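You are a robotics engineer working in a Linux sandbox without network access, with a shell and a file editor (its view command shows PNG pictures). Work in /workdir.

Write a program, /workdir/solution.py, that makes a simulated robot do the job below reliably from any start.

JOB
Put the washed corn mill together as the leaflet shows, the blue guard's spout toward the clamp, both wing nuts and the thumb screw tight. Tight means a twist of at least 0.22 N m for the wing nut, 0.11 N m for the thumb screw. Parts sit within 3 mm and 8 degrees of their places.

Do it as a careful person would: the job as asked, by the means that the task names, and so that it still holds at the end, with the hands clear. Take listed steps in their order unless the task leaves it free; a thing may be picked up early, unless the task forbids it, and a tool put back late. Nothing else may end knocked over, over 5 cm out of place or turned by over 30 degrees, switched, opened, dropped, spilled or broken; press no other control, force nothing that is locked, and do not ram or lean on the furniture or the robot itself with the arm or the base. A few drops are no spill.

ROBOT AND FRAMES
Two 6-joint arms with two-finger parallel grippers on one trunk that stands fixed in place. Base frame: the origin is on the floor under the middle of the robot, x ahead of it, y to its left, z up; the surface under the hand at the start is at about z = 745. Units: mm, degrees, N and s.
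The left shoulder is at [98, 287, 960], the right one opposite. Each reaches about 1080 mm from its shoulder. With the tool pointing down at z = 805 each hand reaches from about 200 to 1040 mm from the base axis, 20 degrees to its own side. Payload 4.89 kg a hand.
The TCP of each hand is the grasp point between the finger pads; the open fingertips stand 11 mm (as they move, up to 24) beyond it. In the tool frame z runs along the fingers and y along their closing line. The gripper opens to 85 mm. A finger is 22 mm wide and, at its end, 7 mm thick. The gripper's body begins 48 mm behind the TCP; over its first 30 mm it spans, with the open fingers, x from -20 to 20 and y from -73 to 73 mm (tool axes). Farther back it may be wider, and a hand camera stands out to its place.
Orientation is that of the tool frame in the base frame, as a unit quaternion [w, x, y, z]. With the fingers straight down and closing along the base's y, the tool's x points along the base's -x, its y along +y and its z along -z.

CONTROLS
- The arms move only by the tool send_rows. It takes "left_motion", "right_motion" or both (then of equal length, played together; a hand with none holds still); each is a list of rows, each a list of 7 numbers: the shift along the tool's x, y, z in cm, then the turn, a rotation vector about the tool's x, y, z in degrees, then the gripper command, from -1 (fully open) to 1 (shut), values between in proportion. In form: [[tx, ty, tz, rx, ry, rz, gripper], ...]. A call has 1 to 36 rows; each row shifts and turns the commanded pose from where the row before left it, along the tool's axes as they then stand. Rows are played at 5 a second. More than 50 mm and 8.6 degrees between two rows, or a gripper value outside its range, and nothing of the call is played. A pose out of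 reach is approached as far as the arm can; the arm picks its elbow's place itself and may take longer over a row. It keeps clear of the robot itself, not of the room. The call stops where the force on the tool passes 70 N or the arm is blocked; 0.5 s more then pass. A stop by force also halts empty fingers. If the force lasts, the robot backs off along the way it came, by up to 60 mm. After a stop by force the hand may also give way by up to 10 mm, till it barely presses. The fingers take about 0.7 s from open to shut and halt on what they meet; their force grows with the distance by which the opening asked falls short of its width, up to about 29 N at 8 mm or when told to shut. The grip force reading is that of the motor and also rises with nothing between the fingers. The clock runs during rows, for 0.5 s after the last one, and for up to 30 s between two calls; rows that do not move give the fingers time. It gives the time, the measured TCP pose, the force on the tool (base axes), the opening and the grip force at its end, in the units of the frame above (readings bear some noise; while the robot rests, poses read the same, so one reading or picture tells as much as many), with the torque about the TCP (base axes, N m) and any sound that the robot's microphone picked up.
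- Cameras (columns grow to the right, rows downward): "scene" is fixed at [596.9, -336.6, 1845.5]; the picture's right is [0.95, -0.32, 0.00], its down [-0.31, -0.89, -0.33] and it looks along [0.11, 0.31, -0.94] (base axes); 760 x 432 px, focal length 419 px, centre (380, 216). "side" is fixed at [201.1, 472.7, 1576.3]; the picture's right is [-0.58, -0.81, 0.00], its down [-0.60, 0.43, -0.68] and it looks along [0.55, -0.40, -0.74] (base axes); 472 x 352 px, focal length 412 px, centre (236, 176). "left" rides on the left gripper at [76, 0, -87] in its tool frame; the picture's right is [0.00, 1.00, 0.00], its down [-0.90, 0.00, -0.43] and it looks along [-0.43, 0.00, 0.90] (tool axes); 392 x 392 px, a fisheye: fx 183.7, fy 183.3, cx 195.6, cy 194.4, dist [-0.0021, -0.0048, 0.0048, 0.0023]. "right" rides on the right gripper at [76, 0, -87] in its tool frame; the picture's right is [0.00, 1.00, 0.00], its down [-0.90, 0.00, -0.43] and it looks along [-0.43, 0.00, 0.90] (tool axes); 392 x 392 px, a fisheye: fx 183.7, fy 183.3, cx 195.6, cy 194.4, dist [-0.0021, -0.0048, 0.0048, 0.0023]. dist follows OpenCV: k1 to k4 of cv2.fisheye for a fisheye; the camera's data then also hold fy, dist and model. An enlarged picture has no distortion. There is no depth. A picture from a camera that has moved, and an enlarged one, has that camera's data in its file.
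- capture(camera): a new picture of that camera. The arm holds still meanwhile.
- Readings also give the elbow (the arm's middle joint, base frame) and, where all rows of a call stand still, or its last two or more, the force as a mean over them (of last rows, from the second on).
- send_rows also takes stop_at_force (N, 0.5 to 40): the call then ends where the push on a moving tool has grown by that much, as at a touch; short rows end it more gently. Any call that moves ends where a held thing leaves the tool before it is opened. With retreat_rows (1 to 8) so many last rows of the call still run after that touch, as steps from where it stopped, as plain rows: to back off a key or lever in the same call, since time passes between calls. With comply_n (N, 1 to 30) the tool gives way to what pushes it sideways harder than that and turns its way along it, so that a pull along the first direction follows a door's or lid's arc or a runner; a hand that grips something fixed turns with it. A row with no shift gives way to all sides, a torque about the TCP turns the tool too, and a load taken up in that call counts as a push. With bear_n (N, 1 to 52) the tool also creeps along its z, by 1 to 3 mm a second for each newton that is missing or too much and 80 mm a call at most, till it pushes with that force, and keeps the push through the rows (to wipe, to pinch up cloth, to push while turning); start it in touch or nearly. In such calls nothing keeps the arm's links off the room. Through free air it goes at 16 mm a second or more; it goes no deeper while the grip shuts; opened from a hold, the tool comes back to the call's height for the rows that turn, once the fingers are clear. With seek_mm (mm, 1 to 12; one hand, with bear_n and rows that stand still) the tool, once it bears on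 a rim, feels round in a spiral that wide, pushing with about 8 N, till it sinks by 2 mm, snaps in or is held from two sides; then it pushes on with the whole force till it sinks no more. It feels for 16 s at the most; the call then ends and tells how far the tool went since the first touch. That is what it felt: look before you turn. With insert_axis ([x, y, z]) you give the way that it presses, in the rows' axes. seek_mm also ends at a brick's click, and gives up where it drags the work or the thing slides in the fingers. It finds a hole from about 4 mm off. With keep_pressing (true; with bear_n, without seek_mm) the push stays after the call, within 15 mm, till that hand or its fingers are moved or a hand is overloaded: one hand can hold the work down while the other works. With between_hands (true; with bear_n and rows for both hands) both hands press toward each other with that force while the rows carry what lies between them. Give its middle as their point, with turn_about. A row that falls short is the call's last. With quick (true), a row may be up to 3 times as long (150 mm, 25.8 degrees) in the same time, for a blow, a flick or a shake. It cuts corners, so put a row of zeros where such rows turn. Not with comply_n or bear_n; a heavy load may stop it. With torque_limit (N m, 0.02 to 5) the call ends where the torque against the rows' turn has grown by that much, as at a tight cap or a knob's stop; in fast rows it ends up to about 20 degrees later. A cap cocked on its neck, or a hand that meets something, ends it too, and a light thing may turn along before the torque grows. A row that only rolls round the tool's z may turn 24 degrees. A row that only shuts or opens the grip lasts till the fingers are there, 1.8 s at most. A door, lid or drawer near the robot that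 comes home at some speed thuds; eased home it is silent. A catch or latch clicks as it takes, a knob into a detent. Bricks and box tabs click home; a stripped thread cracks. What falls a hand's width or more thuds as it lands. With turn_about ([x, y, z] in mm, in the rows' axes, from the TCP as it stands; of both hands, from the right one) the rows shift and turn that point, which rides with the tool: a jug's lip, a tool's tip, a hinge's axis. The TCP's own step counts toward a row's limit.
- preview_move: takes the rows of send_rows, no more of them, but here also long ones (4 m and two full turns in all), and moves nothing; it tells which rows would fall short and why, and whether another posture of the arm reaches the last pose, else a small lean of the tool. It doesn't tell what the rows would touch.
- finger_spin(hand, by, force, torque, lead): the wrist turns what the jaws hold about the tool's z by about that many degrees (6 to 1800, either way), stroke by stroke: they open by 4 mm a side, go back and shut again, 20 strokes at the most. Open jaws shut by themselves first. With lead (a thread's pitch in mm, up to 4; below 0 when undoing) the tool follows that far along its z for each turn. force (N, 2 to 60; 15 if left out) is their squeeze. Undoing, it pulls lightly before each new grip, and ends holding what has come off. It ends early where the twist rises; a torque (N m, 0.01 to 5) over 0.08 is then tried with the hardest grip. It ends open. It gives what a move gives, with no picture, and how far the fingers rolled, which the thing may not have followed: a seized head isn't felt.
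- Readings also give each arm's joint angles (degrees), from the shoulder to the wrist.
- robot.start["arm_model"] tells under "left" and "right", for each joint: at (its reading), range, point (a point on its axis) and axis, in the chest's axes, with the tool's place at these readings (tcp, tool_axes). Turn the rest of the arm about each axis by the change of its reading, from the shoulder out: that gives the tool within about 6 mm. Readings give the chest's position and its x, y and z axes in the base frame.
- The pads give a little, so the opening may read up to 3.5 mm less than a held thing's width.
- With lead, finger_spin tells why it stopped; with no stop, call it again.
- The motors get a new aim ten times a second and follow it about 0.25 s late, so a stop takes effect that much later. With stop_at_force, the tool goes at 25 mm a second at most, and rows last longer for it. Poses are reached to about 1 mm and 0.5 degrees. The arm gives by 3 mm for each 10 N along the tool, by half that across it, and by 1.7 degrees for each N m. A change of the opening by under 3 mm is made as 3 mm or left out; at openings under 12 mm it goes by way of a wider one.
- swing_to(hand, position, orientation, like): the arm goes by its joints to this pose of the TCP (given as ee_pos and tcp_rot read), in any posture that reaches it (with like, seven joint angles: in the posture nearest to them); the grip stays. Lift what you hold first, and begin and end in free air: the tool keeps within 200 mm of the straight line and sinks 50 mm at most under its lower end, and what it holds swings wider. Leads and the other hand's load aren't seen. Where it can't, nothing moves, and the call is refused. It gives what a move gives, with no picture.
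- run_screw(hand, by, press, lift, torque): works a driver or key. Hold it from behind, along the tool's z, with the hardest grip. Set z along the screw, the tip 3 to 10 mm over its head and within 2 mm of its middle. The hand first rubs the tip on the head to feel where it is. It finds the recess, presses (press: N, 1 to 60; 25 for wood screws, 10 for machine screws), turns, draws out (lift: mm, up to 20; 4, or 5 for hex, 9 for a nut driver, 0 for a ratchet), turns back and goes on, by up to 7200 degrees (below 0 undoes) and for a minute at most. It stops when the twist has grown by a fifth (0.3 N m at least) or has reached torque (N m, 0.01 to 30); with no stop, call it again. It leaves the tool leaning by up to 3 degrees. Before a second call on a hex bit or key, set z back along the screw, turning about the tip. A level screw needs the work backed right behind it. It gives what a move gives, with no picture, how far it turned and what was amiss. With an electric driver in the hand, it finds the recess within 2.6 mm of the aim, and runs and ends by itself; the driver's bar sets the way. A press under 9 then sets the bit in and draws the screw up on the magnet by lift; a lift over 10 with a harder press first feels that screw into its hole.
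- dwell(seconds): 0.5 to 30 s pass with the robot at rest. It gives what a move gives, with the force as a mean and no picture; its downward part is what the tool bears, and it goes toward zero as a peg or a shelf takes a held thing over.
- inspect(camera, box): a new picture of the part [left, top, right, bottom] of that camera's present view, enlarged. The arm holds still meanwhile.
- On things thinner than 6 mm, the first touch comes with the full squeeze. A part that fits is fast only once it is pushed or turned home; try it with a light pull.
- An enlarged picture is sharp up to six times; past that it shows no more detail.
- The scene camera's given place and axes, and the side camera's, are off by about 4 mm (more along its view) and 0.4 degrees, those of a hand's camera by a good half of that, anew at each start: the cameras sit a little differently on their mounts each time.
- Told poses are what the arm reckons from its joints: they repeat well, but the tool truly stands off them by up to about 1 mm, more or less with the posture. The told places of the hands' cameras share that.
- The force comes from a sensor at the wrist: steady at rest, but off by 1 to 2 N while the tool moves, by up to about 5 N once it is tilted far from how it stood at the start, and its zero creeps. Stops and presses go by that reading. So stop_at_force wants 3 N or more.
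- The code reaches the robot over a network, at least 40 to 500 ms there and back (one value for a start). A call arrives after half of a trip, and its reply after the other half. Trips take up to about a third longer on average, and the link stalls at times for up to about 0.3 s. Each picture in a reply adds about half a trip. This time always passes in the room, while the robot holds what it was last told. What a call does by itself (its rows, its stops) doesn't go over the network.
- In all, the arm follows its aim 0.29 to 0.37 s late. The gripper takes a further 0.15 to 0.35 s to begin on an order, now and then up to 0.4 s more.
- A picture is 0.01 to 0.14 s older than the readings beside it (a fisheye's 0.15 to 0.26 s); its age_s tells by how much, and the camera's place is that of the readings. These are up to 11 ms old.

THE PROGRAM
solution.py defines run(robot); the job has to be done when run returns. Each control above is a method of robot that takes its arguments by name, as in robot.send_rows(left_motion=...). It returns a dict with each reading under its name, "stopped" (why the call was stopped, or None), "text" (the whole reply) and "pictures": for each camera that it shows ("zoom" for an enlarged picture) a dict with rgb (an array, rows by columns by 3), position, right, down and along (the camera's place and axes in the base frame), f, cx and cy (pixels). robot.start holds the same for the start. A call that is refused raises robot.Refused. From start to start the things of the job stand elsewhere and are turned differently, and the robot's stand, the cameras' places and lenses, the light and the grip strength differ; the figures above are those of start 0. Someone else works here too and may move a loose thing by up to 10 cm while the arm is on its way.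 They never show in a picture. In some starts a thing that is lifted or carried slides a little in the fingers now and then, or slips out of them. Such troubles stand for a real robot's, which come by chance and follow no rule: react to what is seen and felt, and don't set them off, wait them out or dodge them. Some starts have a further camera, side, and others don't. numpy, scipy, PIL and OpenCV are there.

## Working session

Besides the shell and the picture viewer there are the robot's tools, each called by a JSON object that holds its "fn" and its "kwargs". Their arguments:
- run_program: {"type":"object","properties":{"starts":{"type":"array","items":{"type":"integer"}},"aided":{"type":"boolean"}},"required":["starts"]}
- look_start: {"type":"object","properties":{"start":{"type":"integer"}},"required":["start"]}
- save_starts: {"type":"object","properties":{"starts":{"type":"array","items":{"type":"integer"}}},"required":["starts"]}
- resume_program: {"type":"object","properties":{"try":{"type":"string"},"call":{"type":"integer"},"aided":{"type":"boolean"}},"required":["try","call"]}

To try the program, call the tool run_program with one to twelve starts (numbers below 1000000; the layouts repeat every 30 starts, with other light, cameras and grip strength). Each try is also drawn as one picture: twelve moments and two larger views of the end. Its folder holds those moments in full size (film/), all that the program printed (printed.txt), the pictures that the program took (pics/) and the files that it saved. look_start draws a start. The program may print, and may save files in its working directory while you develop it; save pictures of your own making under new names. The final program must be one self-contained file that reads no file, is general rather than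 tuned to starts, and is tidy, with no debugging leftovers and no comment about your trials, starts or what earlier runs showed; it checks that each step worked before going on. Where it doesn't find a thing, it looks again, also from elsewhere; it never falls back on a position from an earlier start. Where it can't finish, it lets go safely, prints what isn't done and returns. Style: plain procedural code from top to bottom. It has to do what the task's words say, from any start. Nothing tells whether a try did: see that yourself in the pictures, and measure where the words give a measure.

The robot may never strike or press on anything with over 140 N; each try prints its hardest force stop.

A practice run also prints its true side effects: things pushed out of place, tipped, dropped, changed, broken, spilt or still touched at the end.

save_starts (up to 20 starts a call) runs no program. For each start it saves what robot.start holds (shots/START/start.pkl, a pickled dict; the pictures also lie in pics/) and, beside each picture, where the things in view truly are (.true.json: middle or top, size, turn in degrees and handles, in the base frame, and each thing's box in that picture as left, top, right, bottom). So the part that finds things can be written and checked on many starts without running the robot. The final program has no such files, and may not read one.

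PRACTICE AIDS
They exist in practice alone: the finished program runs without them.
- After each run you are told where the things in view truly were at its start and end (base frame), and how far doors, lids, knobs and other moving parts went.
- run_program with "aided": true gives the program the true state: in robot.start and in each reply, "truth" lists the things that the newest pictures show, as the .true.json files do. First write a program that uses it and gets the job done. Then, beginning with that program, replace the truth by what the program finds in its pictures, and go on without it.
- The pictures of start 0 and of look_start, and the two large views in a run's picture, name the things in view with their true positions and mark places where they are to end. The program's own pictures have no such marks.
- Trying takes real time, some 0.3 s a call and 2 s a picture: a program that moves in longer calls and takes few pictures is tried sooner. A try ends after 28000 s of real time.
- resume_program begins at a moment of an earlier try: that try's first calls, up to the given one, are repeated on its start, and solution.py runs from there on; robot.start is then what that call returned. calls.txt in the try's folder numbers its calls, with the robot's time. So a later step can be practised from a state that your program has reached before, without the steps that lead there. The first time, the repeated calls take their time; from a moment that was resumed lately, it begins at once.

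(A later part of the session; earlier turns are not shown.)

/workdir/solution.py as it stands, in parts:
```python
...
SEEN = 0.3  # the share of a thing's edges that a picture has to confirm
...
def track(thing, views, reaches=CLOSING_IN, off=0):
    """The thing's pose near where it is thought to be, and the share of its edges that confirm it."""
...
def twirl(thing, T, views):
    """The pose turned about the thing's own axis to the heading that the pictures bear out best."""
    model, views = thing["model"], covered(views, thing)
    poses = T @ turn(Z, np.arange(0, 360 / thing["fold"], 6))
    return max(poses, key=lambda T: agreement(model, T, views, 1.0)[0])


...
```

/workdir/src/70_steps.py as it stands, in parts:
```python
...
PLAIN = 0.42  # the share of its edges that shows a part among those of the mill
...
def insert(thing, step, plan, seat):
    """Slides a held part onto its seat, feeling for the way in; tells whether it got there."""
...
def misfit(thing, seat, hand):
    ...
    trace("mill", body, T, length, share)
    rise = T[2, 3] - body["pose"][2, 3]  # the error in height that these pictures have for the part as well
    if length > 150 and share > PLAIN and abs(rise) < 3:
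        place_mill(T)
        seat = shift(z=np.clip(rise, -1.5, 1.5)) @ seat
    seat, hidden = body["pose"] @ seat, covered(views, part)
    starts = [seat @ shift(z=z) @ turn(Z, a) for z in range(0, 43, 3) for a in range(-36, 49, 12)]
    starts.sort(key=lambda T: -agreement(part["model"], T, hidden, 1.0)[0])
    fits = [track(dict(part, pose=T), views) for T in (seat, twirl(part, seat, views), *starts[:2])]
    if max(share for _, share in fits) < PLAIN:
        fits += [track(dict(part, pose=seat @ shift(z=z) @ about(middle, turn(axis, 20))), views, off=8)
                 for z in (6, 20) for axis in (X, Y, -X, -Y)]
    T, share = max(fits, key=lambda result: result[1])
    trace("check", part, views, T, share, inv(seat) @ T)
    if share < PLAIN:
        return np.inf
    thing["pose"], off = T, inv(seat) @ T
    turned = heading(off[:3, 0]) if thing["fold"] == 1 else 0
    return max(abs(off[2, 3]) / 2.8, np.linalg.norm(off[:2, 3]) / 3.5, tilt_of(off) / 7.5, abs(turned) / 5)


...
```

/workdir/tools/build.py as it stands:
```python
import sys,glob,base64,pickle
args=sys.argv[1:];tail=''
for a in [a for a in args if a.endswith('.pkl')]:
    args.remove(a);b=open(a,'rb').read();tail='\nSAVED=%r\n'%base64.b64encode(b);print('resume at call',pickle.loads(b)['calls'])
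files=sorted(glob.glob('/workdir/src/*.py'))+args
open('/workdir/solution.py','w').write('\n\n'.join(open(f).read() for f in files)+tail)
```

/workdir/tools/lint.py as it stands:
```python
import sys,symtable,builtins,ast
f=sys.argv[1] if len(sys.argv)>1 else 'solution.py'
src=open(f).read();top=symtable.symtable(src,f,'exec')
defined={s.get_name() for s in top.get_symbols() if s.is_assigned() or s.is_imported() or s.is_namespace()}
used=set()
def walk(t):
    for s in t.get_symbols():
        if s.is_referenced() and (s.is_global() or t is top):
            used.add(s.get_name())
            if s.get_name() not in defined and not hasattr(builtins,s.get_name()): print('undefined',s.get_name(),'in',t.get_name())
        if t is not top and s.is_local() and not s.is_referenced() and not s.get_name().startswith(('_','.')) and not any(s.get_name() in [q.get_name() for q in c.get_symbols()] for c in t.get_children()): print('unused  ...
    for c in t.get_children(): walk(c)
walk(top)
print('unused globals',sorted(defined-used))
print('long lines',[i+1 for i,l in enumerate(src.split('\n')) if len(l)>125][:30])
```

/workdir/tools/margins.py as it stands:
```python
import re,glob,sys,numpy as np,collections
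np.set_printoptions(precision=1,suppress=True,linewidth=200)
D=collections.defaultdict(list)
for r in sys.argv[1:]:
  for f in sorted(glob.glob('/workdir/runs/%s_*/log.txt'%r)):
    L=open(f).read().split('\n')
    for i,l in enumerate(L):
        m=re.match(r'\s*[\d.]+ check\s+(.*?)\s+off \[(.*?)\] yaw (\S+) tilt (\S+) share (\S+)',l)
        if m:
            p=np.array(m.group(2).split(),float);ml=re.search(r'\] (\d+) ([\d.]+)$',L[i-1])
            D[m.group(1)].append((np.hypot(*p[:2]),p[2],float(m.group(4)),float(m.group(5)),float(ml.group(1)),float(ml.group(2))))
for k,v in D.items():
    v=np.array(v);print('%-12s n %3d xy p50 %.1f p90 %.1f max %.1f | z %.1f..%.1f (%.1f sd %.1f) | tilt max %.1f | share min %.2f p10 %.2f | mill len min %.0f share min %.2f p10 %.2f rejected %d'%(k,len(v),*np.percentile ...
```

```bash
cd /workdir; cat > tmp/e.py <<'E'
import sys; sys.path.insert(0,'tools'); from sub import sub
sub('src/70_steps.py',
('''    fits = [track(dict(part, pose=T), views) for T in (seat, twirl(part, seat, views), *starts[:2])]
    if max(share for _, share in fits) < PLAIN:
''','''    fits = [track(dict(part, pose=T), views) for T in (seat, twirl(part, seat, views), *starts[:2])]
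    needed = SEEN if thing["name"] == "ring burr" else PLAIN  # its fine teeth hardly show
    if max(share for _, share in fits) < needed:
'''),
('''    if share < PLAIN:
        return np.inf
''','''    if share < needed:
        return np.inf
'''))
E
./py tmp/e.py; ./py tools/build.py tools/x_aid.py tools/x_run.py; ./py tools/lint.py | grep -v "unused local"; grep -n "needed" solution.py | head -20; cat tools/x_aid.py tools/x_run.py | head -80
```

```text
undefined SAVED in restore
unused globals ['begin_aided', 'get', 'run', 'txt']
long lines [1060, 2089, 2092, 2094, 2096, 2100, 2106, 2109, 2111, 2117, 2119, 2125, 2133, 2146, 2164, 2175, 2203]
786:                and all(room(hand, T, points) > needed for T, needed in zip(checks, needs)))
994:    needed = min(room(hand, start, points) - 2, 8)
996:             if all(slack(hand, P) > -1 and room(hand, P, points) > needed for P in straight(start, T, 18))]
1764:    needed = min(least_gap(others, mill["pose"], points) - 2, 12)
1767:        clear = list(islice((k for k, way in ways if least_gap(others, way, points).min() > needed), 12))
1883:    needed = SEEN if thing["name"] == "ring burr" else PLAIN  # its fine teeth hardly show
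1884:    if max(share for _, share in fits) < needed:
1889:    if share < needed:
# ---- practice harness
import pickle, time
np.set_printoptions(precision=2, suppress=True, linewidth=200)
NAMES={'mill body':'body','auger':'auger','ring burr':'ring burr','hub burr':'hub burr','meal guard':'guard','thrust ring':'thrust ring','mill spring':'spring','thrust cup':'cup','spacer sleeve':'sleeve','mill yoke':'yoke','fibre washer':'washer','wing nut':'wing nut','mill hopper':'hopper'}
def show(T): return '%s yaw %.1f tilt %.1f'%(T[:3,3],heading(T[:3,0]),tilt_of(T))
def rd(h,tag=''):
    r=STATE['now'];print('   %.1f'%r['time'],tag,r[h+'_ee_pos'],'F',r[h+'_ft_force'],'M',r[h+'_wrist_torque'],'open',r[h+'_opening'],'|',(r['stopped'] or '')[:90])
def txt():
    t=' / '.join(l for l in STATE['now']['text'].split('\n') if not l.startswith(('left_','right_','chest','time','left joints allow','right joints allow')))
    if t: print('      TEXT',t)
def diff(t,T,R=np.eye(3)): return '%s %s'%((carry(T,t['model']['middle'])-middle_of(t))@R,np.degrees(rotvec(T@inv(t['pose']))).round(1)@R)
def trace(tag,*a):
    t='%6.1f %-7s'%(STATE['now']['time'],tag)
    if tag in('locate','centre','check'):
        th,V,T,s=a[:4];print(t,th['name'],show(T) if tag=='locate' else '','off '+show(a[4]) if tag=='check' else 'moved '+diff(th,T),'share %.2f'%s,len(V),'snap',STATE.get('n',0)+1);snap(tag+' '+th['name'],V,[dict(th,pose=T,pieces=pieces_of(th),load=th)])
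    elif tag=='mill':
        th,T,l,s=a;print(t,diff(th,T),'%.0f %.2f'%(l,s))
    elif tag=='probe': rd(a[0],'probe %d height %.1f'%a[1:])
    elif tag=='stroke': print(t,a[1],'z %.1f'%tool_of(a[0])[2,3],'open',opening_of(a[0]),np.array(a[2][1:]))
    elif tag=='held':
        th,V,T,S,sh=a;R=tool_of(th['hand'])[:3,:3];print(t,diff(th,T,R),'shown',diff(dict(th,pose=T),S,R),'%.2f'%sh);snap(tag,V,[dict(th,pose=T,pieces=[th])],True)
    elif tag=='slid':
        th,V,B,T,sh,sl=a;R=tool_of(th['hand'])[:3,:3]
        if sl or sh<SEEN or STATE.get('loud'): print(t,diff(dict(th,pose=B),T,R),'%.2f'%sh,sl);snap(tag,V,[dict(th,pose=T,pieces=[th])],True)
    elif tag=='plan':
        th,p=a;print(t,th['name'],p and '%s pick %s place %s wide %.0f %.0f cost %.1f'%(p['hand'],show(th['pose']@p['hold']),show(p['goal']@p['hold']),p['wide'],p['wide_there'],p['cost']))
    elif tag=='option':
        if len(a[0]['mistakes'])==1: print(t,'tilt %.0f length %.0f share %.2f'%(tilt_of(a[1]),a[2],a[3]))
    elif tag=='furniture': pass
    elif tag=='merit':
        th,T,sc,sh,al=a
        if STATE.get('loud'): print(t,th['name'],show(pose(carry(T,th['model']['middle']),T[:3,:3])),'score %.2f share %.2f aloft %.1f'%(sc,sh,al))
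    elif tag in('overview','scanned'):
        pickle.dump(dict(views=[{k:v for k,v in w.items() if k not in('tone','masks','distances')} for w in a[0]],mount=STATE['mount'],bench=STATE['bench'],leaflet=STATE['furniture'][0]['pose'],body=STATE['things'][0]['pose'],truth=STATE['robot'].start.get('truth')),open(tag+'.pkl','wb'))
        print(t,'bench',show(STATE['bench']),'leaflet',show(inv(STATE['bench'])@STATE['furniture'][0]['pose']))
    elif tag=='shut': rd(a[0],'shut off %s want %.1f'%(a[1],a[2]))
    else: print(t,*a)
def begin_aided(robot):
    s=robot.start
    STATE.update(robot=Counted(robot),now=s,mount={h:np.eye(4) for h in HANDS},pads={},parked=set(),things=[],grip={h:-1.0 for h in HANDS},fisheye={h:s['pictures'][h] for h in HANDS})
    STATE['aim']={h:tool_of(h) for h in HANDS}
    STATE['lens']={h:inv(tool_of(h))@make_view(s['pictures'][h],h)['told'] for h in HANDS}
    for t in s['truth']:
        if t['name'] in NAMES:
            k=KINDS[NAMES[t['name']]];R=turn(Z,t['yaw'])
            if t['name']=='mill hopper':R=turn(X,91)
            if t['name']=='auger' and t['tilt']>45:R=turn(Z,t['yaw']-90)@turn(Y,90)
            STATE['things'].append(dict(k,**{'not at':[]},name=NAMES[t['name']],hand=None,pose=pose(t['centre'])@R@pose(-k['model']['middle'])))
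    w=max([t for t in STATE['things'] if t['name']=='washer'],key=lambda t:t['pose'][1,3])
    B=STATE['bench']=pose([w['pose'][0,3]+110,w['pose'][1,3]-270,754])
    STATE['furniture']=[dict(model=m,pose=p,hand=None) for m,p in ((LEAFLET,B@shift(185,-25,-9)),(FIXTURES,B),(TRAY,B))]
def get(name,k=0): return [t for t in STATE['things'] if t['name']==name][k]
def snap(tag,views,things,held=False):
    ims=[]
    for v in views:
        im=v['rgb'].copy()
        for t in things:
            w=v if held else covered([v],t)[0];k=seen_edges(t['model'],t['pose'],w)
            if len(k):
                P,_,_,m=edge_offsets(t['model'],t['pose'],w,k,.3)
                for p,mm in zip(project(w,P)[::2],m[::2]): cv2.circle(im,(int(round(p[0]*16)),int(round(p[1]*16))),9,(0,255,0) if mm>.4 else (0,255,255),-1,cv2.LINE_AA,4)
        cv2.putText(im,'%.0f '%STATE['now']['time']+tag,(3,385),0,.45,(255,255,0),1);ims.append(im)
    for im in ims:
        STATE['n']=STATE.get('n',0)+1;cv2.imwrite('snap%03d.jpg'%STATE['n'],im[...,::-1])
SPENT={}
class Counted:
    def __init__(s,robot,n=0): s.robot=robot;s.n=n;s.start=robot.start;s.Refused=robot.Refused;s.last=None
    def __getattr__(s,k):
        f=getattr(s.robot,k)
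        def call(**a):
            s.n+=1;s.last=k;t0=time.time();r=f(**a);SPENT[k]=SPENT.get(k,0)+time.time()-t0
            if r.get('stopped') and 'stop_at_force' not in a: print('   call',s.n,'STOPPED',r['stopped'][:200])
            return r
        return call
def checkpoint(name):
    R=STATE['robot']
    if R.last=='inspect': rest('left',1)
    S={k:v for k,v in STATE.items() if k not in('robot','now','furniture','things','last','pads')}
    S['things']=[{a:b for a,b in t.items() if a not in KINDS['body']} for t in STATE['things']];S['furn']=[t['pose'] for t in STATE['furniture']];S['calls']=R.n
    S['fisheye']={h:dict(v,rgb=np.zeros(v['rgb'].shape[:2]+(0,))) for h,v in S['fisheye'].items() if h in HANDS}
```

{"fn": "run_program", "kwargs": {"starts": [62,67,75,77,79,88]}}

```text
start 62: the program ran to its end; ended at 1528 s after 825 calls; force stops 0; side effects: none; picture: runs/050_start62/film.png
truly, at the start (base frame, mm): mill body middle [864.0, -167.0, 826.0], turned 177.0 degrees; auger middle [718.0, -208.0, 768.0], turned -17.0 degrees; ring burr middle [861.0, 235.0, 758.0], turned 134.0 degrees; hub burr middle [670.0, 320.0, 763.0], turned 173.0 degrees; meal guard middle [851.0, 74.0, 765.0], turned 12.0 degrees; thrust ring middle [868.0, -509.0, 757.0], turned 39.0 degrees; mill spring middle [784.0, -501.0, 761.0], turned 20.0 degrees; thrust cup middle [1005.0, -394.0, 751.0], turned 129.0 degrees; mill yoke middle [959.0, 258.0, 779.0], turned -18.0 degrees; spacer sleeve middle [668.0, 249.0, 769.0], turned -159.0 degrees; fibre washer middle [705.0, 180.0, 766.0], turned -90.0 degrees; spacer sleeve middle [796.0, 349.0, 760.0], turned -11.0 degrees; fibre washer middle [705.0, 120.0, 766.0], turned -90.0 degrees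; mill hopper middle [730.0, -329.0, 796.0], turned 90.0 degrees; wing nut middle [743.0, 234.0, 764.0], turned 16.0 degrees; wing nut middle [816.0, 164.0, 764.0], turned 178.0 degrees
truly, at the end (base frame, mm): mill body middle [791.0, -87.0, 826.0], turned 137.0 degrees; auger middle [756.0, -55.0, 824.0], turned 93.0 degrees; ring burr middle [756.0, -55.0, 843.0], turned 137.0 degrees; hub burr middle [756.0, -55.0, 857.0], turned -177.0 degrees; meal guard middle [762.0, -62.0, 850.0], turned 137.0 degrees; thrust ring middle [756.0, -56.0, 870.0], turned 135.0 degrees; mill spring middle [754.0, -56.0, 880.0], turned 90.0 degrees; thrust cup middle [755.0, -55.0, 893.0], turned 164.0 degrees; mill yoke middle [756.0, -55.0, 894.0], turned -43.0 degrees; spacer sleeve middle [703.0, -112.0, 854.0], turned 163.0 degrees; fibre washer middle [703.0, -111.0, 881.0], turned -113.0 degrees; spacer sleeve middle [808.0, 3.0, 854.0], turned -38.0 degrees; fibre washer middle [809.0, 3.0, 881.0], turned -101.0 degrees; mill hopper middle [696.0, 0.0, 807.0], turned -42.0 degrees; wing nut middle [808.0, 3.0, 893.0], turned -34.0 degrees; wing nut middle [703.0, -112.0, 893.0], turned 130.0 degrees
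fitted 16 picks [1, 1, 1, 1, 1, 1, 1, 1, 1, 1, 2, 1, 1, 1, 1, 1, 1] t 1527.8 calls 825 cpu 342 wall 1883 in calls {'send_rows': 1134, 'inspect': 143, 'capture': 1}

start 67: the program ran to its end; ended at 1795 s after 819 calls; force stops 0; side effects: none; picture: runs/050_start67/film.png
truly, at the start (base frame, mm): mill body middle [786.0, -20.0, 826.0], turned 133.0 degrees; auger middle [691.0, -310.0, 768.0], turned -141.0 degrees; ring burr middle [785.0, 400.0, 758.0], turned -90.0 degrees; hub burr middle [785.0, 310.0, 763.0], turned -90.0 degrees; meal guard middle [830.0, 185.0, 765.0], turned 81.0 degrees; thrust ring middle [821.0, -414.0, 757.0], turned -106.0 degrees; mill spring middle [836.0, -312.0, 761.0], turned -74.0 degrees; thrust cup middle [1034.0, -293.0, 751.0], turned -175.0 degrees; mill yoke middle [968.0, 354.0, 777.0], turned 106.0 degrees; spacer sleeve middle [668.0, 338.0, 769.0], turned 168.0 degrees; fibre washer middle [705.0, 280.0, 766.0], turned -90.0 degrees; spacer sleeve middle [676.0, 391.0, 769.0], turned -83.0 degrees; fibre washer middle [705.0, 220.0, 766.0], turned -90.0 degrees; mill hopper middle [730.0, -229.0, 796.0], turned 90.0 degrees; wing nut middle [895.0, 450.0, 759.0], turned -88.0 degrees; wing nut middle [867.0, 265.0, 764.0], turned 28.0 degrees
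truly, at the end (base frame, mm): mill body middle [786.0, -20.0, 826.0], turned 133.0 degrees; auger middle [754.0, 15.0, 824.0], turned 118.0 degrees; ring burr middle [753.0, 15.0, 843.0], turned -107.0 degrees; hub burr middle [754.0, 16.0, 857.0], turned -152.0 degrees; meal guard middle [760.0, 8.0, 850.0], turned 132.0 degrees; thrust ring middle [754.0, 16.0, 870.0], turned -55.0 degrees; mill spring middle [753.0, 15.0, 880.0], turned -47.0 degrees; thrust cup middle [754.0, 16.0, 893.0], turned -102.0 degrees; mill yoke middle [753.0, 16.0, 894.0], turned 133.0 degrees; spacer sleeve middle [811.0, 68.0, 854.0], turned 132.0 degrees; fibre washer middle [811.0, 68.0, 881.0], turned -102.0 degrees; spacer sleeve middle [697.0, -37.0, 854.0], turned -111.0 degrees; fibre washer middle [696.0, -38.0, 881.0], turned -115.0 degrees; mill hopper middle [699.0, 75.0, 807.0], turned 28.0 degrees; wing nut middle [811.0, 68.0, 893.0], turned 139.0 degrees; wing nut middle [696.0, -38.0, 893.0], turned -39.0 degrees
fitted 16 picks [0, 1, 1, 1, 1, 1, 1, 2, 1, 1, 1, 1, 1, 1, 1, 1, 1] t 1794.6 calls 819 cpu 328 wall 2118 in calls {'send_rows': 1326, 'inspect': 183, 'capture': 1}

start 75: the program ran to its end; ended at 1707 s after 862 calls; force stops 0; side effects: none; picture: runs/050_start75/film.png
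truly, at the start (base frame, mm): mill body middle [815.0, -2.0, 826.0], turned -90.0 degrees; auger middle [890.0, -161.0, 769.0], turned -73.0 degrees; ring burr middle [785.0, 350.0, 758.0], turned -90.0 degrees; hub burr middle [785.0, 260.0, 763.0], turned -90.0 degrees; meal guard middle [795.0, 165.0, 765.0], turned 180.0 degrees; thrust ring middle [720.0, -411.0, 757.0], turned 143.0 degrees; mill spring middle [871.0, -461.0, 761.0], turned -86.0 degrees; thrust cup middle [693.0, -180.0, 760.0], turned -78.0 degrees; mill yoke middle [926.0, 305.0, 779.0], turned -9.0 degrees; spacer sleeve middle [726.0, 361.0, 769.0], turned -157.0 degrees; fibre washer middle [705.0, 230.0, 766.0], turned -90.0 degrees; spacer sleeve middle [718.0, 303.0, 769.0], turned -138.0 degrees; fibre washer middle [705.0, 170.0, 766.0], turned -90.0 degrees; mill hopper middle [730.0, -279.0, 796.0], turned 90.0 degrees; wing nut middle [840.0, 415.0, 752.0], turned 1.0 degrees; wing nut middle [955.0, 123.0, 764.0], turned 127.0 degrees
truly, at the end (base frame, mm): mill body middle [741.0, 6.0, 826.0], turned -30.0 degrees; auger middle [783.0, -18.0, 824.0], turned -76.0 degrees; ring burr middle [784.0, -17.0, 843.0], turned -90.0 degrees; hub burr middle [783.0, -18.0, 857.0], turned -77.0 degrees; meal guard middle [774.0, -13.0, 850.0], turned -29.0 degrees; thrust ring middle [783.0, -18.0, 870.0], turned 169.0 degrees; mill spring middle [784.0, -18.0, 880.0], turned 17.0 degrees; thrust cup middle [783.0, -18.0, 893.0], turned -51.0 degrees; mill yoke middle [783.0, -18.0, 894.0], turned -30.0 degrees; spacer sleeve middle [822.0, 51.0, 854.0], turned -166.0 degrees; fibre washer middle [745.0, -85.0, 881.0], turned -125.0 degrees; spacer sleeve middle [745.0, -85.0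, 854.0], turned 171.0 degrees; fibre washer middle [822.0, 50.0, 881.0], turned -108.0 degrees; mill hopper middle [854.0, -57.0, 807.0], turned 175.0 degrees; wing nut middle [822.0, 51.0, 893.0], turned -130.0 degrees; wing nut middle [745.0, -85.0, 893.0], turned 127.0 degrees
fitted 16 picks [1, 1, 1, 2, 1, 1, 1, 1, 1, 1, 1, 1, 1, 1, 2, 1, 1] t 1706.6 calls 862 cpu 333 wall 2018 in calls {'send_rows': 1239, 'inspect': 165, 'capture': 1}

start 77: the program ran to its end; ended at 1796 s after 843 calls; force stops 0; side effects: none; picture: runs/050_start77/film.png
truly, at the start (base frame, mm): mill body middle [855.0, -204.0, 826.0], turned 110.0 degrees; auger middle [998.0, -458.0, 812.0], turned -60.0 degrees; ring burr middle [762.0, 184.0, 758.0], turned -124.0 degrees; hub burr middle [785.0, 110.0, 763.0], turned -90.0 degrees; meal guard middle [795.0, 15.0, 765.0], turned -180.0 degrees; thrust ring middle [784.0, -555.0, 757.0], turned -105.0 degrees; mill spring middle [871.0, -561.0, 761.0], turned -107.0 degrees; thrust cup middle [672.0, -249.0, 760.0], turned 138.0 degrees; mill yoke middle [999.0, 181.0, 760.0], turned -180.0 degrees; spacer sleeve middle [701.0, 222.0, 769.0], turned 169.0 degrees; fibre washer middle [705.0, 80.0, 766.0], turned -90.0 degrees; spacer sleeve middle [823.0, 227.0, 769.0], turned 115.0 degrees; fibre washer middle [705.0, 20.0, 766.0], turned -90.0 degrees; mill hopper middle [730.0, -429.0, 796.0], turned 90.0 degrees; wing nut middle [869.0, 235.0, 764.0], turned 127.0 degrees; wing nut middle [882.0, 32.0, 764.0], turned 150.0 degrees
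truly, at the end (base frame, mm): mill body middle [748.0, -167.0, 826.0], turned 134.0 degrees; auger middle [715.0, -133.0, 824.0], turned 96.0 degrees; ring burr middle [714.0, -133.0, 843.0], turned -166.0 degrees; hub burr middle [715.0, -132.0, 857.0], turned -82.0 degrees; meal guard middle [722.0, -140.0, 850.0], turned 134.0 degrees; thrust ring middle [716.0, -133.0, 870.0], turned -64.0 degrees; mill spring middle [714.0, -133.0, 880.0], turned -91.0 degrees; thrust cup middle [716.0, -133.0, 893.0], turned -167.0 degrees; mill yoke middle [715.0, -133.0, 894.0], turned -45.0 degrees; spacer sleeve middle [658.0, -188.0, 854.0], turned -158.0 degrees; fibre washer middle [659.0, -188.0, 881.0], turned -90.0 degrees; spacer sleeve middle [771.0, -78.0, 854.0], turned 76.0 degrees; fibre washer middle [770.0, -78.0, 881.0], turned -98.0 degrees; mill hopper middle [658.0, -75.0, 807.0], turned 17.0 degrees; wing nut middle [770.0, -78.0, 893.0], turned 126.0 degrees; wing nut middle [659.0, -187.0, 893.0], turned 110.0 degrees
fitted 16 picks [1, 1, 2, 1, 1, 1, 1, 1, 1, 1, 1, 1, 1, 1, 1, 1, 1] t 1795.7 calls 843 cpu 305 wall 2013 in calls {'send_rows': 1255, 'inspect': 176, 'capture': 1}

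start 79: the program ran to its end; ended at 1761 s after 809 calls; force stops 0; side effects: none; picture: runs/050_start79/film.png
truly, at the start (base frame, mm): mill body middle [843.0, -16.0, 826.0], turned 24.0 degrees; auger middle [803.0, -281.0, 768.0], turned 93.0 degrees; ring burr middle [785.0, 350.0, 758.0], turned -90.0 degrees; hub burr middle [788.0, 275.0, 763.0], turned -79.0 degrees; meal guard middle [795.0, 165.0, 765.0], turned 180.0 degrees; thrust ring middle [849.0, -453.0, 757.0], turned -177.0 degrees; mill spring middle [944.0, -413.0, 761.0], turned 23.0 degrees; thrust cup middle [971.0, -194.0, 758.0], turned -5.0 degrees; mill yoke middle [930.0, 270.0, 779.0], turned 0.0 degrees; spacer sleeve middle [643.0, 342.0, 753.0], turned 90.0 degrees; fibre washer middle [705.0, 230.0, 766.0], turned -90.0 degrees; spacer sleeve middle [716.0, 366.0, 769.0], turned 156.0 degrees; fibre washer middle [705.0, 170.0, 766.0], turned -90.0 degrees; mill hopper middle [730.0, -279.0, 796.0], turned 90.0 degrees; wing nut middle [866.0, 400.0, 759.0], turned 82.0 degrees; wing nut middle [1056.0, 216.0, 755.0], turned -97.0 degrees
truly, at the end (base frame, mm): mill body middle [742.0, -16.0, 826.0], turned -30.0 degrees; auger middle [784.0, -40.0, 824.0], turned 93.0 degrees; ring burr middle [784.0, -40.0, 843.0], turned -90.0 degrees; hub burr middle [785.0, -40.0, 857.0], turned -88.0 degrees; meal guard middle [775.0, -34.0, 850.0], turned -30.0 degrees; thrust ring middle [785.0, -40.0, 870.0], turned 164.0 degrees; mill spring middle [785.0, -40.0, 880.0], turned 42.0 degrees; thrust cup middle [785.0, -40.0, 893.0], turned -6.0 degrees; mill yoke middle [784.0, -40.0, 894.0], turned -30.0 degrees; spacer sleeve middle [824.0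, 28.0, 854.0], turned 94.0 degrees; fibre washer middle [823.0, 27.0, 881.0], turned -114.0 degrees; spacer sleeve middle [744.0, -107.0, 854.0], turned 79.0 degrees; fibre washer middle [745.0, -108.0, 881.0], turned -104.0 degrees; mill hopper middle [853.0, -81.0, 807.0], turned 63.0 degrees; wing nut middle [744.0, -107.0, 893.0], turned -53.0 degrees; wing nut middle [823.0, 27.0, 893.0], turned -130.0 degrees
fitted 16 picks [1, 1, 1, 1, 1, 1, 1, 1, 1, 1, 1, 1, 1, 1, 1, 1, 1] t 1761.3 calls 809 cpu 325 wall 2094 in calls {'send_rows': 1303, 'inspect': 175, 'capture': 1}

start 88: the program ran to its end; ended at 1471 s after 795 calls; force stops 0; side effects: none; picture: runs/050_start88/film.png
truly, at the start (base frame, mm): mill body middle [836.0, 42.0, 826.0], turned -169.0 degrees; auger middle [847.0, -105.0, 769.0], turned -102.0 degrees; ring burr middle [785.0, 400.0, 758.0], turned -90.0 degrees; hub burr middle [785.0, 310.0, 763.0], turned -90.0 degrees; meal guard middle [795.0, 215.0, 765.0], turned 180.0 degrees; thrust ring middle [885.0, -365.0, 757.0], turned -111.0 degrees; mill spring middle [945.0, -257.0, 761.0], turned -16.0 degrees; thrust cup middle [847.0, -174.0, 760.0], turned -1.0 degrees; mill yoke middle [930.0, 320.0, 779.0], turned 0.0 degrees; spacer sleeve middle [693.0, 437.0, 769.0], turned 76.0 degrees; fibre washer middle [705.0, 280.0, 766.0], turned -90.0 degrees; spacer sleeve middle [730.0, 418.0, 769.0], turned 122.0 degrees; fibre washer middle [705.0, 220.0, 766.0], turned -90.0 degrees; mill hopper middle [730.0, -229.0, 796.0], turned 90.0 degrees; wing nut middle [844.0, 382.0, 764.0], turned -111.0 degrees; wing nut middle [871.0, 272.0, 764.0], turned -22.0 degrees
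truly, at the end (base frame, mm): mill body middle [836.0, 43.0, 826.0], turned -169.0 degrees; auger middle [789.0, 33.0, 824.0], turned 17.0 degrees; ring burr middle [789.0, 34.0, 843.0], turned -108.0 degrees; hub burr middle [789.0, 33.0, 857.0], turned -71.0 degrees; meal guard middle [799.0, 35.0, 850.0], turned -168.0 degrees; thrust ring middle [789.0, 33.0, 870.0], turned -85.0 degrees; mill spring middle [788.0, 32.0, 880.0], turned 9.0 degrees; thrust cup middle [788.0, 34.0, 893.0], turned 9.0 degrees; mill yoke middle [789.0, 33.0, 894.0], turned 11.0 degrees; spacer sleeve middle [774.0, 110.0, 854.0], turned 66.0 degrees; fibre washer middle [804.0, -43.0, 881.0], turned -6.0 degrees; spacer sleeve middle [805.0, -43.0, 854.0], turned 100.0 degrees; fibre washer middle [774.0, 111.0, 881.0], turned -102.0 degrees; mill hopper middle [710.0, 18.0, 807.0], turned 78.0 degrees; wing nut middle [805.0, -43.0, 893.0], turned 140.0 degrees; wing nut middle [774.0, 110.0, 893.0], turned -40.0 degrees
   call 461 STOPPED stopped in row 9 (left hand): the held thing left the tool; the commanded pose is now the measured one
fitted 16 picks [0, 1, 1, 1, 1, 1, 1, 1, 2, 1, 1, 1, 1, 1, 1, 1, 1] t 1471.0 calls 795 cpu 321 wall 1916 in calls {'send_rows': 1154, 'inspect': 145, 'capture': 1}
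```

```bash
cd /workdir; ./py tools/odd.py 050 | head -60; ./py tools/margins.py 050 | tail -40; grep -h tight runs/050_*/log.txt | cut -c1-170; ls runs/050_start62 | grep -v snap | head -40
```

```text
== 050_start62
  00 236.8 locate auger [736.9 -144.86 768.15] yaw -17.2 tilt 90.1 moved [0.43 0.06 -0.99] [-52.5 -169.4 0.9] share 0.45 2 snap 5
  00 254.4 locate auger [736.79 -144.97 767.52] yaw -17.2 tilt 89.9 moved [-0.72 0.16 -1.85] [-48.9 -159.6 -0.5] share 0.43 2 snap 7
  06 633.2 slid [2.51 0.82 -3.11] [0. -0.82 0.05] 0.79 True
  14 1299.1 probe 1 height -0.2 [735.1, -50.6, 946.7] F [1.2, 1.3, 4.8] M [0.01, 0.31, 0.17] open 31.8 |
  tight 12/13:0.41 12/13:0.43 12/11:0.2
== 050_start67
  10 857.0 check washer off [-0.63 -0.2 2.75] yaw -21.8 tilt 0.9 share 0.79 2 snap 78
  12 1130.2 check wing nut off [0.39 -0.81 3.16] yaw 27.4 tilt 0.9 share 0.61 2 snap 95
  13 1205.0 probe 1 height 10.7 [815.5, 65.6, 924.3] F [0.8, -0.5, 0.8] M [0.05, 0.12, -0.02] open 17.9 |
  13 1211.3 probe 2 height 3.4 [811.9, 66.7, 917.0] F [1.5, 0.0, 0.8] M [0.01, 0.22, 0.01] open 17.9 |
  tight 12/13:0.42 12/13:0.39 12/11:0.18
== 050_start75
  12 984.8 slid [-1.87 -0.69 3.51] [-4.26 -0.06 -3.42] 0.73 True
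  12 996.9 probe 1 height 6.6 [800.3, 56.7, 917.2] F [-0.9, 0.3, -1.1] M [-0.06, -0.18, -0.03] open 39.2 |
  12 1002.7 probe 2 height 6.8 [795.9, 57.0, 917.5] F [-1.3, 0.3, -0.5] M [-0.05, -0.19, -0.02] open 39.2 |
  12 1008.2 probe 3 height 6.4 [799.2, 55.6, 917.0] F [-0.2, 2.2, 0.2] M [-0.03, -0.3, 0.06] open 39.2 |
  12 1014.4 probe 4 height 2.2 [799.2, 57.4, 913.0] F [-0.4, 0.3, -0.1] M [-0.05, -0.1, -0.02] open 39.2 |
  tight 12/13:0.45 12/13:0.42 12/11:0.19
== 050_start77
  05 571.9 locate spring [872.53 -560.26 752.91] yaw 6.2 tilt 0.0 moved [0.19 0.17 -0.48] [0. 0. 5.9] share 0.00 2 snap 41
  10 939.0 probe 1 height 5.0 [660.3, -186.8, 905.6] F [1.2, -0.6, 0.8] M [0.04, 0.11, 0.01] open 20.3 |
  13 1282.5 probe 1 height -1.0 [771.2, -78.4, 917.9] F [0.4, 4.1, -0.3] M [-0.05, -0.07, -0.03] open 17.9 |
  14 1519.5 probe 1 height 11.9 [724.0, -147.6, 957.3] F [1.8, -4.1, -0.9] M [0.27, 0.29, -0.22] open 32.0 |
  14 1526.6 probe 2 height 1.4 [726.3, -151.1, 946.8] F [2.7, -4.0, -1.5] M [0.36, 0.22, -0.22] open 32.0 |
  tight 12/13:0.46 12/13:0.44 12/11:0.23
== 050_start79
  06 661.1 slid [-2.29 -1.05 3.16] [-0. -0.1 0. ] 0.83 True
  06 683.0 probe 1 height 0.1 [770.4, -40.7, 907.1] F [1.0, -2.7, 0.7] M [0.18, 0.08, 0.32] open 24.7 |
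  15 1671.5 locate hopper [732.23 -235.86 795.53] yaw -7.5 tilt 84.4 moved [-4.14 -3.73 3.6 ] [-7. -4. -7.9] share 0.20 2 snap 124
  tight 12/13:0.4 12/13:0.41 12/11:0.2
== 050_start88
  00 227.3 slid [-1.26 -0.08 4.09] [-22.49 -3. -7.51] 0.58 True
  10 695.3 slid [-1.66 -0.06 3.42] [-0.03 -12.36 0. ] 0.60 True
  10 713.2 probe 1 height 6.1 [805.7, -39.4, 908.1] F [0.3, -1.2, 1.3] M [0.2, 0.03, -0.05] open 21.6 |
  12 call 461 STOPPED stopped in row 9 (left hand): the held thing left the tool; the commanded pose is now the measured one
  12 791.9 locate wing nut [862.37 234.24 761.23] yaw 72.6 tilt 21.5 moved [-3.78 8.89 6.33] [-21.3 -5.1 38.2] share 0.01 2 snap 95
  tight 12/13:0.36 12/13:0.43 11/11:0.21
auger        n   6 xy p50 0.6 p90 0.8 max 0.9 | z -0.1..0.3 (0.1 sd 0.1) | tilt max 0.9 | share min 0.55 p10 0.56 | mill len min 1244 share min 0.54 p10 0.55 rejected 0
ring burr    n   6 xy p50 0.5 p90 0.7 max 0.7 | z -0.1..0.3 (0.1 sd 0.2) | tilt max 0.9 | share min 0.58 p10 0.58 | mill len min 1103 share min 0.51 p10 0.53 rejected 0
hub burr     n   6 xy p50 0.7 p90 1.3 max 1.5 | z 0.4..0.8 (0.6 sd 0.3) | tilt max 0.9 | share min 0.60 p10 0.63 | mill len min 857 share min 0.51 p10 0.54 rejected 0
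guard        n   6 xy p50 0.5 p90 0.6 max 0.8 | z 0.2..1.1 (0.6 sd 0.2) | tilt max 0.9 | share min 0.65 p10 0.67 | mill len min 1317 share min 0.54 p10 0.54 rejected 0
thrust ring  n   6 xy p50 0.9 p90 1.2 max 1.2 | z -0.7..1.1 (0.2 sd 0.8) | tilt max 1.6 | share min 0.64 p10 0.67 | mill len min 282 share min 0.55 p10 0.56 rejected 0
spring       n   6 xy p50 0.7 p90 2.0 max 2.1 | z 0.5..1.4 (1.0 sd 0.4) | tilt max 0.9 | share min 0.53 p10 0.54 | mill len min 268 share min 0.39 p10 0.47 rejected 1
cup          n   6 xy p50 0.9 p90 1.5 max 2.1 | z -0.5..1.5 (0.4 sd 0.5) | tilt max 0.9 | share min 0.68 p10 0.70 | mill len min 415 share min 0.58 p10 0.58 rejected 0
sleeve       n  12 xy p50 0.5 p90 0.7 max 1.8 | z -1.8..1.7 (-0.1 sd 0.9) | tilt max 0.9 | share min 0.74 p10 0.79 | mill len min 452 share min 0.44 p10 0.44 rejected 0
yoke         n   6 xy p50 0.8 p90 1.2 max 1.2 | z 0.2..1.4 (0.9 sd 0.5) | tilt max 0.9 | share min 0.66 p10 0.67 | mill len min 1787 share min 0.54 p10 0.55 rejected 0
washer       n  12 xy p50 0.7 p90 1.0 max 1.7 | z -0.7..2.8 (0.7 sd 0.3) | tilt max 0.9 | share min 0.71 p10 0.71 | mill len min 243 share min 0.45 p10 0.47 rejected 0
wing nut     n  25 xy p50 0.3 p90 0.8 max 1.4 | z -1.3..3.2 (0.1 sd 0.8) | tilt max 0.9 | share min 0.56 p10 0.58 | mill len min 244 share min 0.42 p10 0.46 rejected 0
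thumb screw  n  12 xy p50 0.7 p90 1.4 max 1.6 | z -2.0..0.8 (-0.2 sd 0.8) | tilt max 0.1 | share min 0.51 p10 0.53 | mill len min 471 share min 0.49 p10 0.49 rejected 0
hopper       n   6 xy p50 0.5 p90 1.1 max 1.6 | z -0.0..1.1 (0.4 sd 0.2) | tilt max 4.3 | share min 0.62 p10 0.68 | mill len min 669 share min 0.54 p10 0.56 rejected 0
1055.2 tight   12 13 [ 0.   -0.04  0.12  0.08  0.07  0.03  0.03 -0.08  0.16  0.19  0.23  0.29  0.27  0.32  0.35  0.41] 0.01
1244.4 tight   12 13 [ 0.   -0.04  0.18  0.18  0.22  0.26  0.25  0.31  0.32  0.39  0.43] 0.01
1448.2 tight   12 11 [ 0.   -0.14  0.16  0.18  0.2 ] 0.01
1121.1 tight   12 13 [ 0.   -0.05  0.14  0.16  0.19  0.2   0.21  0.24  0.3   0.38  0.42] 0.0
1390.9 tight   12 13 [ 0.   -0.04  0.1   0.13  0.17  0.16  0.11  0.07  0.05  0.02 -0.02  0.02  0.2   0.21  0.25  0.31  0.31  0.35  0.39] -0.01
1680.5 tight   12 11 [ 0.   -0.14  0.19  0.18] -0.02
1182.8 tight   12 13 [ 0.   -0.05  0.18  0.2   0.23  0.27  0.35  0.31  0.36  0.45] -0.01
1403.1 tight   12 13 [ 0.   -0.05  0.12  0.13  0.17  0.16  0.08  0.08  0.06  0.01 -0.05  0.16  0.2   0.21  0.24  0.32  0.31  0.38  0.42] -0.01
1614.2 tight   12 11 [ 0.   -0.16  0.16  0.18  0.19] 0.0
1219.8 tight   12 13 [ 0.   -0.04  0.12  0.12  0.15  0.18  0.22  0.23  0.26  0.35  0.33  0.41  0.46] -0.01
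1461.4 tight   12 13 [ 0.   -0.07  0.14  0.12  0.17  0.18  0.2   0.24  0.27  0.27  0.38  0.44] 0.0
1699.2 tight   12 11 [ 0.   -0.14  0.16  0.21  0.23] 0.0
1182.7 tight   12 13 [ 0.   -0.08  0.15  0.16  0.19  0.23  0.26  0.26  0.32  0.38  0.4 ] 0.02
1424.8 tight   12 13 [ 0.   -0.03  0.11  0.07  0.05  0.02 -0.01 -0.05  0.16  0.17  0.18  0.25  0.24  0.29  0.29  0.36  0.41] 0.02
1645.2 tight   12 11 [ 0.   -0.15  0.16  0.2   0.2 ] 0.02
 985.0 tight   12 13 [ 0.   -0.06  0.12  0.16  0.18  0.21  0.24  0.24  0.27  0.36  0.36] 0.01
1184.8 tight   12 13 [ 0.   -0.05  0.23  0.25  0.26  0.25  0.3   0.35  0.43] -0.04
1383.7 tight   11 11 [ 0.   -0.14  0.16  0.19  0.21] -0.02
calls.txt
cp_00.pkl
cp_01.pkl
cp_02.pkl
cp_03.pkl
cp_04.pkl
cp_05.pkl
cp_06.pkl
cp_07.pkl
cp_08.pkl
cp_09.pkl
cp_10.pkl
cp_11.pkl
cp_12.pkl
cp_13.pkl
cp_14.pkl
cp_15.pkl
cp_survey.pkl
film
film.png
log.txt
overview.pkl
pics
printed.txt
scanned.pkl
solution.py
```

View /workdir/runs/050_start88/film.png

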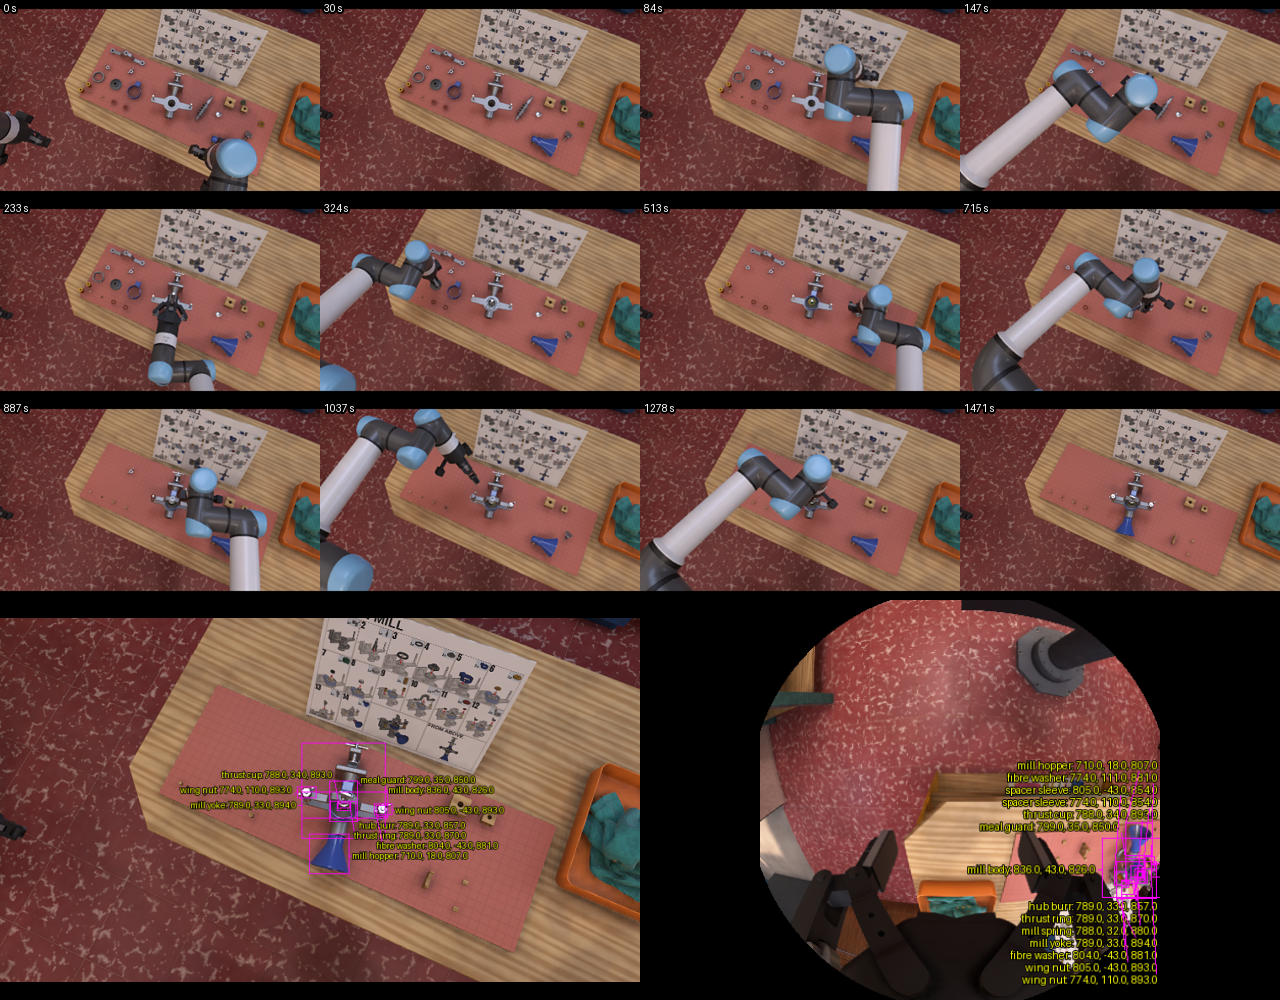

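```bash
cd /workdir; grep -E " (mount|mill|check) " runs/050_start67/log.txt | cut -c1-200; grep -E " (mount) " runs/050_start*/log.txt | cut -c1-200
```

```text
 173.8 mount   left [-0.31 -0.24  3.98] [ 0.18  0.08 -0.15] [752.51  14.9  753.8 ] [0.72 0.74 0.78 0.81] 0.6571979244275772
 205.3 mount   right [-0.46 -0.1  -1.56] [-0.19 -0.    0.23] [753.79  15.93 753.95] [0.76 0.72 0.73 0.72] 0.5149258741367211
 298.1 mill    [ 0.77 -0.55 -0.03] [ 0.   0.  -0.4] 1244 0.56
 298.1 check   auger  off [0.08 0.25 0.19] yaw 3.7 tilt 0.9 share 0.62 2 snap 6
 361.0 mill    [-1.04  0.26  0.32] [0.  0.  0.2] 1310 0.55
 361.0 check   ring burr  off [ 0.05  0.02 -0.08] yaw 0.5 tilt 0.9 share 0.63 2 snap 13
 417.1 mill    [-0.01 -0.42  0.4 ] [0.  0.  0.2] 857 0.51
 417.1 check   hub burr  off [-0.22  1.51  0.48] yaw 10.1 tilt 0.9 share 0.60 2 snap 20
 475.7 mill    [ 0.24  0.4  -0.13] [0. 0. 0.] 1723 0.58
 475.7 check   guard  off [0.39 0.31 0.6 ] yaw -0.4 tilt 0.9 share 0.78 2 snap 27
 537.4 mill    [ 0.51 -0.41  0.64] [ 0.   0.  -0.3] 522 0.55
 537.4 check   thrust ring  off [ 1.14  0.44 -0.74] yaw 13.4 tilt 1.6 share 0.76 2 snap 35
 587.8 mill    [-1.47 -0.27  0.18] [ 0.   0.  -0.7] 326 0.39
 587.8 check   spring  off [0.13 0.07 1.01] yaw -2.6 tilt 0.9 share 0.58 2 snap 42
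 641.6 mill    [ 0.22 -0.06  0.95] [0.  0.  0.1] 432 0.58
 641.6 check   cup  off [ 0.7  -1.95  0.49] yaw -33.5 tilt 0.9 share 0.82 2 snap 49
 696.7 mill    [0.52 0.28 0.02] [ 0.   0.  -0.2] 520 0.44
 696.7 check   sleeve  off [-0.35  0.13  1.66] yaw -0.7 tilt 0.9 share 0.80 2 snap 56
 747.7 mill    [-1.94  0.44  0.41] [0.  0.  0.6] 711 0.44
 747.7 check   sleeve  off [ 1.57 -0.87 -1.75] yaw 3.3 tilt 0.9 share 0.82 2 snap 64
 804.9 mill    [ 0.9  -0.11 -1.4 ] [ 0.   0.  -0.1] 1934 0.59
 804.9 check   yoke  off [ 0.33 -0.69  1.14] yaw 0.2 tilt 0.9 share 0.70 2 snap 71
 857.0 mill    [ 0.84 -0.33 -0.07] [ 0.   0.  -0.5] 508 0.49
 857.0 check   washer  off [-0.63 -0.2   2.75] yaw -21.8 tilt 0.9 share 0.79 2 snap 78
 905.2 mill    [-1.78  0.02  0.09] [0.  0.  0.6] 591 0.45
 905.2 check   washer  off [ 1.23 -1.21 -0.69] yaw 7.7 tilt 0.9 share 0.81 2 snap 85
 953.8 mill    [ 0.73 -0.06 -0.54] [ 0.   0.  -0.6] 531 0.42
 953.8 check   wing nut  off [0.62 0.6  0.92] yaw 1.3 tilt 0.9 share 0.68 2 snap 92
1130.2 mill    [0.41 1.19 0.44] [0.  0.  1.1] 403 0.45
1130.2 check   wing nut  off [ 0.39 -0.81  3.16] yaw 27.4 tilt 0.9 share 0.61 2 snap 95
1152.7 mill    [ 0.09 -0.76 -0.46] [ 0.   0.  -0.5] 720 0.45
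1152.7 check   wing nut  off [-1.23  0.58  1.3 ] yaw 28.7 tilt 0.0 share 0.56 2 snap 99
1221.7 mill    [-1.42  0.06 -0.01] [0.  0.  0.5] 793 0.55
1221.7 check   wing nut  off [ 0.27  0.09 -0.35] yaw -1.5 tilt 0.0 share 0.71 2 snap 107
1401.0 mill    [0.21 0.34 0.77] [ 0.   0.  -0.1] 645 0.52
1401.0 check   wing nut  off [-0.06  0.04 -0.08] yaw 29.1 tilt 0.0 share 0.65 2 snap 110
1506.6 mill    [-0.38  0.03  0.77] [ 0.   0.  -0.4] 765 0.58
1506.6 check   thumb screw  off [-0.38 -0.32 -0.11] yaw 1.4 tilt 0.0 share 0.57 2 snap 121
1690.8 mill    [0.88 0.3  0.68] [0.  0.  0.7] 1053 0.54
1690.8 check   thumb screw  off [-0.26  0.12 -1.9 ] yaw 0.3 tilt 0.0 share 0.65 2 snap 124
1783.3 mill    [-0.68 -0.79 -0.47] [ 0.   0.  -0.5] 678 0.60
1783.3 check   hopper  off [-0.03  1.55  0.59] yaw -2.9 tilt 3.9 share 0.62 2 snap 131
runs/050_start62/log.txt: 144.1 mount   left [ 1.25 -0.97 -2.9 ] [ 0.13 -0.09  0.19] [ 815.55 -162.95  752.88] [0.74 0.74 0.74 0.73] 0.6707325775169946
runs/050_start62/log.txt: 169.2 mount   right [-0.48  4.54 -3.05] [-0.   -0.15 -0.11] [ 815.35 -164.21  753.82] [0.71 0.7  0.76 0.68] 0.5618766369539723
runs/050_start67/log.txt: 173.8 mount   left [-0.31 -0.24  3.98] [ 0.18  0.08 -0.15] [752.51  14.9  753.8 ] [0.72 0.74 0.78 0.81] 0.6571979244275772
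runs/050_start67/log.txt: 205.3 mount   right [-0.46 -0.1  -1.56] [-0.19 -0.    0.23] [753.79  15.93 753.95] [0.76 0.72 0.73 0.72] 0.5149258741367211
runs/050_start75/log.txt: 153.8 mount   left [-0.89 -0.34 -0.36] [ 0.19 -0.08  0.08] [814.63 -50.38 753.51] [0.7 0.7 0.7 0.7] 0.6114065961215835
runs/050_start75/log.txt: 180.7 mount   right [1.15 0.51 0.14] [ 0.24 -0.02 -0.15] [814.8  -50.2  752.98] [0.76 0.77 0.74 0.77] 0.6315968015257983
runs/050_start77/log.txt: 170.8 mount   left [-0.21  0.18  5.43] [ 0.04 -0.22 -0.25] [ 838.17 -159.11  754.46] [0.76 0.71 0.74 0.71] 0.633673110863636
runs/050_start77/log.txt: 198.2 mount   right [1.82 0.02 1.28] [ 0.21  0.08 -0.27] [ 838.83 -158.17  754.13] [0.75 0.72 0.76 0.62] 0.5677700510417723
runs/050_start79/log.txt: 173.3 mount   left [ 0.71 -2.58 -0.18] [-0.02 -0.09  0.02] [887.59   4.08 753.53] [0.67 0.71 0.74 0.68] 0.608813210903405
runs/050_start79/log.txt: 201.5 mount   right [1.19 1.26 2.02] [-0.15 -0.15 -0.11] [887.18   3.55 753.2 ] [0.74 0.71 0.74 0.62] 0.5643992740551245
runs/050_start88/log.txt: 146.8 mount   left [ 2.01  1.93 -6.4 ] [ 0.14 -0.17 -0.  ] [789.11  32.34 754.18] [0.72 0.71 0.73 0.72] 0.6055092743041507
runs/050_start88/log.txt: 174.3 mount   right [ 0.04 -2.13 -1.64] [ 0.3  -0.13 -0.03] [789.83  32.17 754.17] [0.75 0.74 0.69 0.73] 0.6227338756980869
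```

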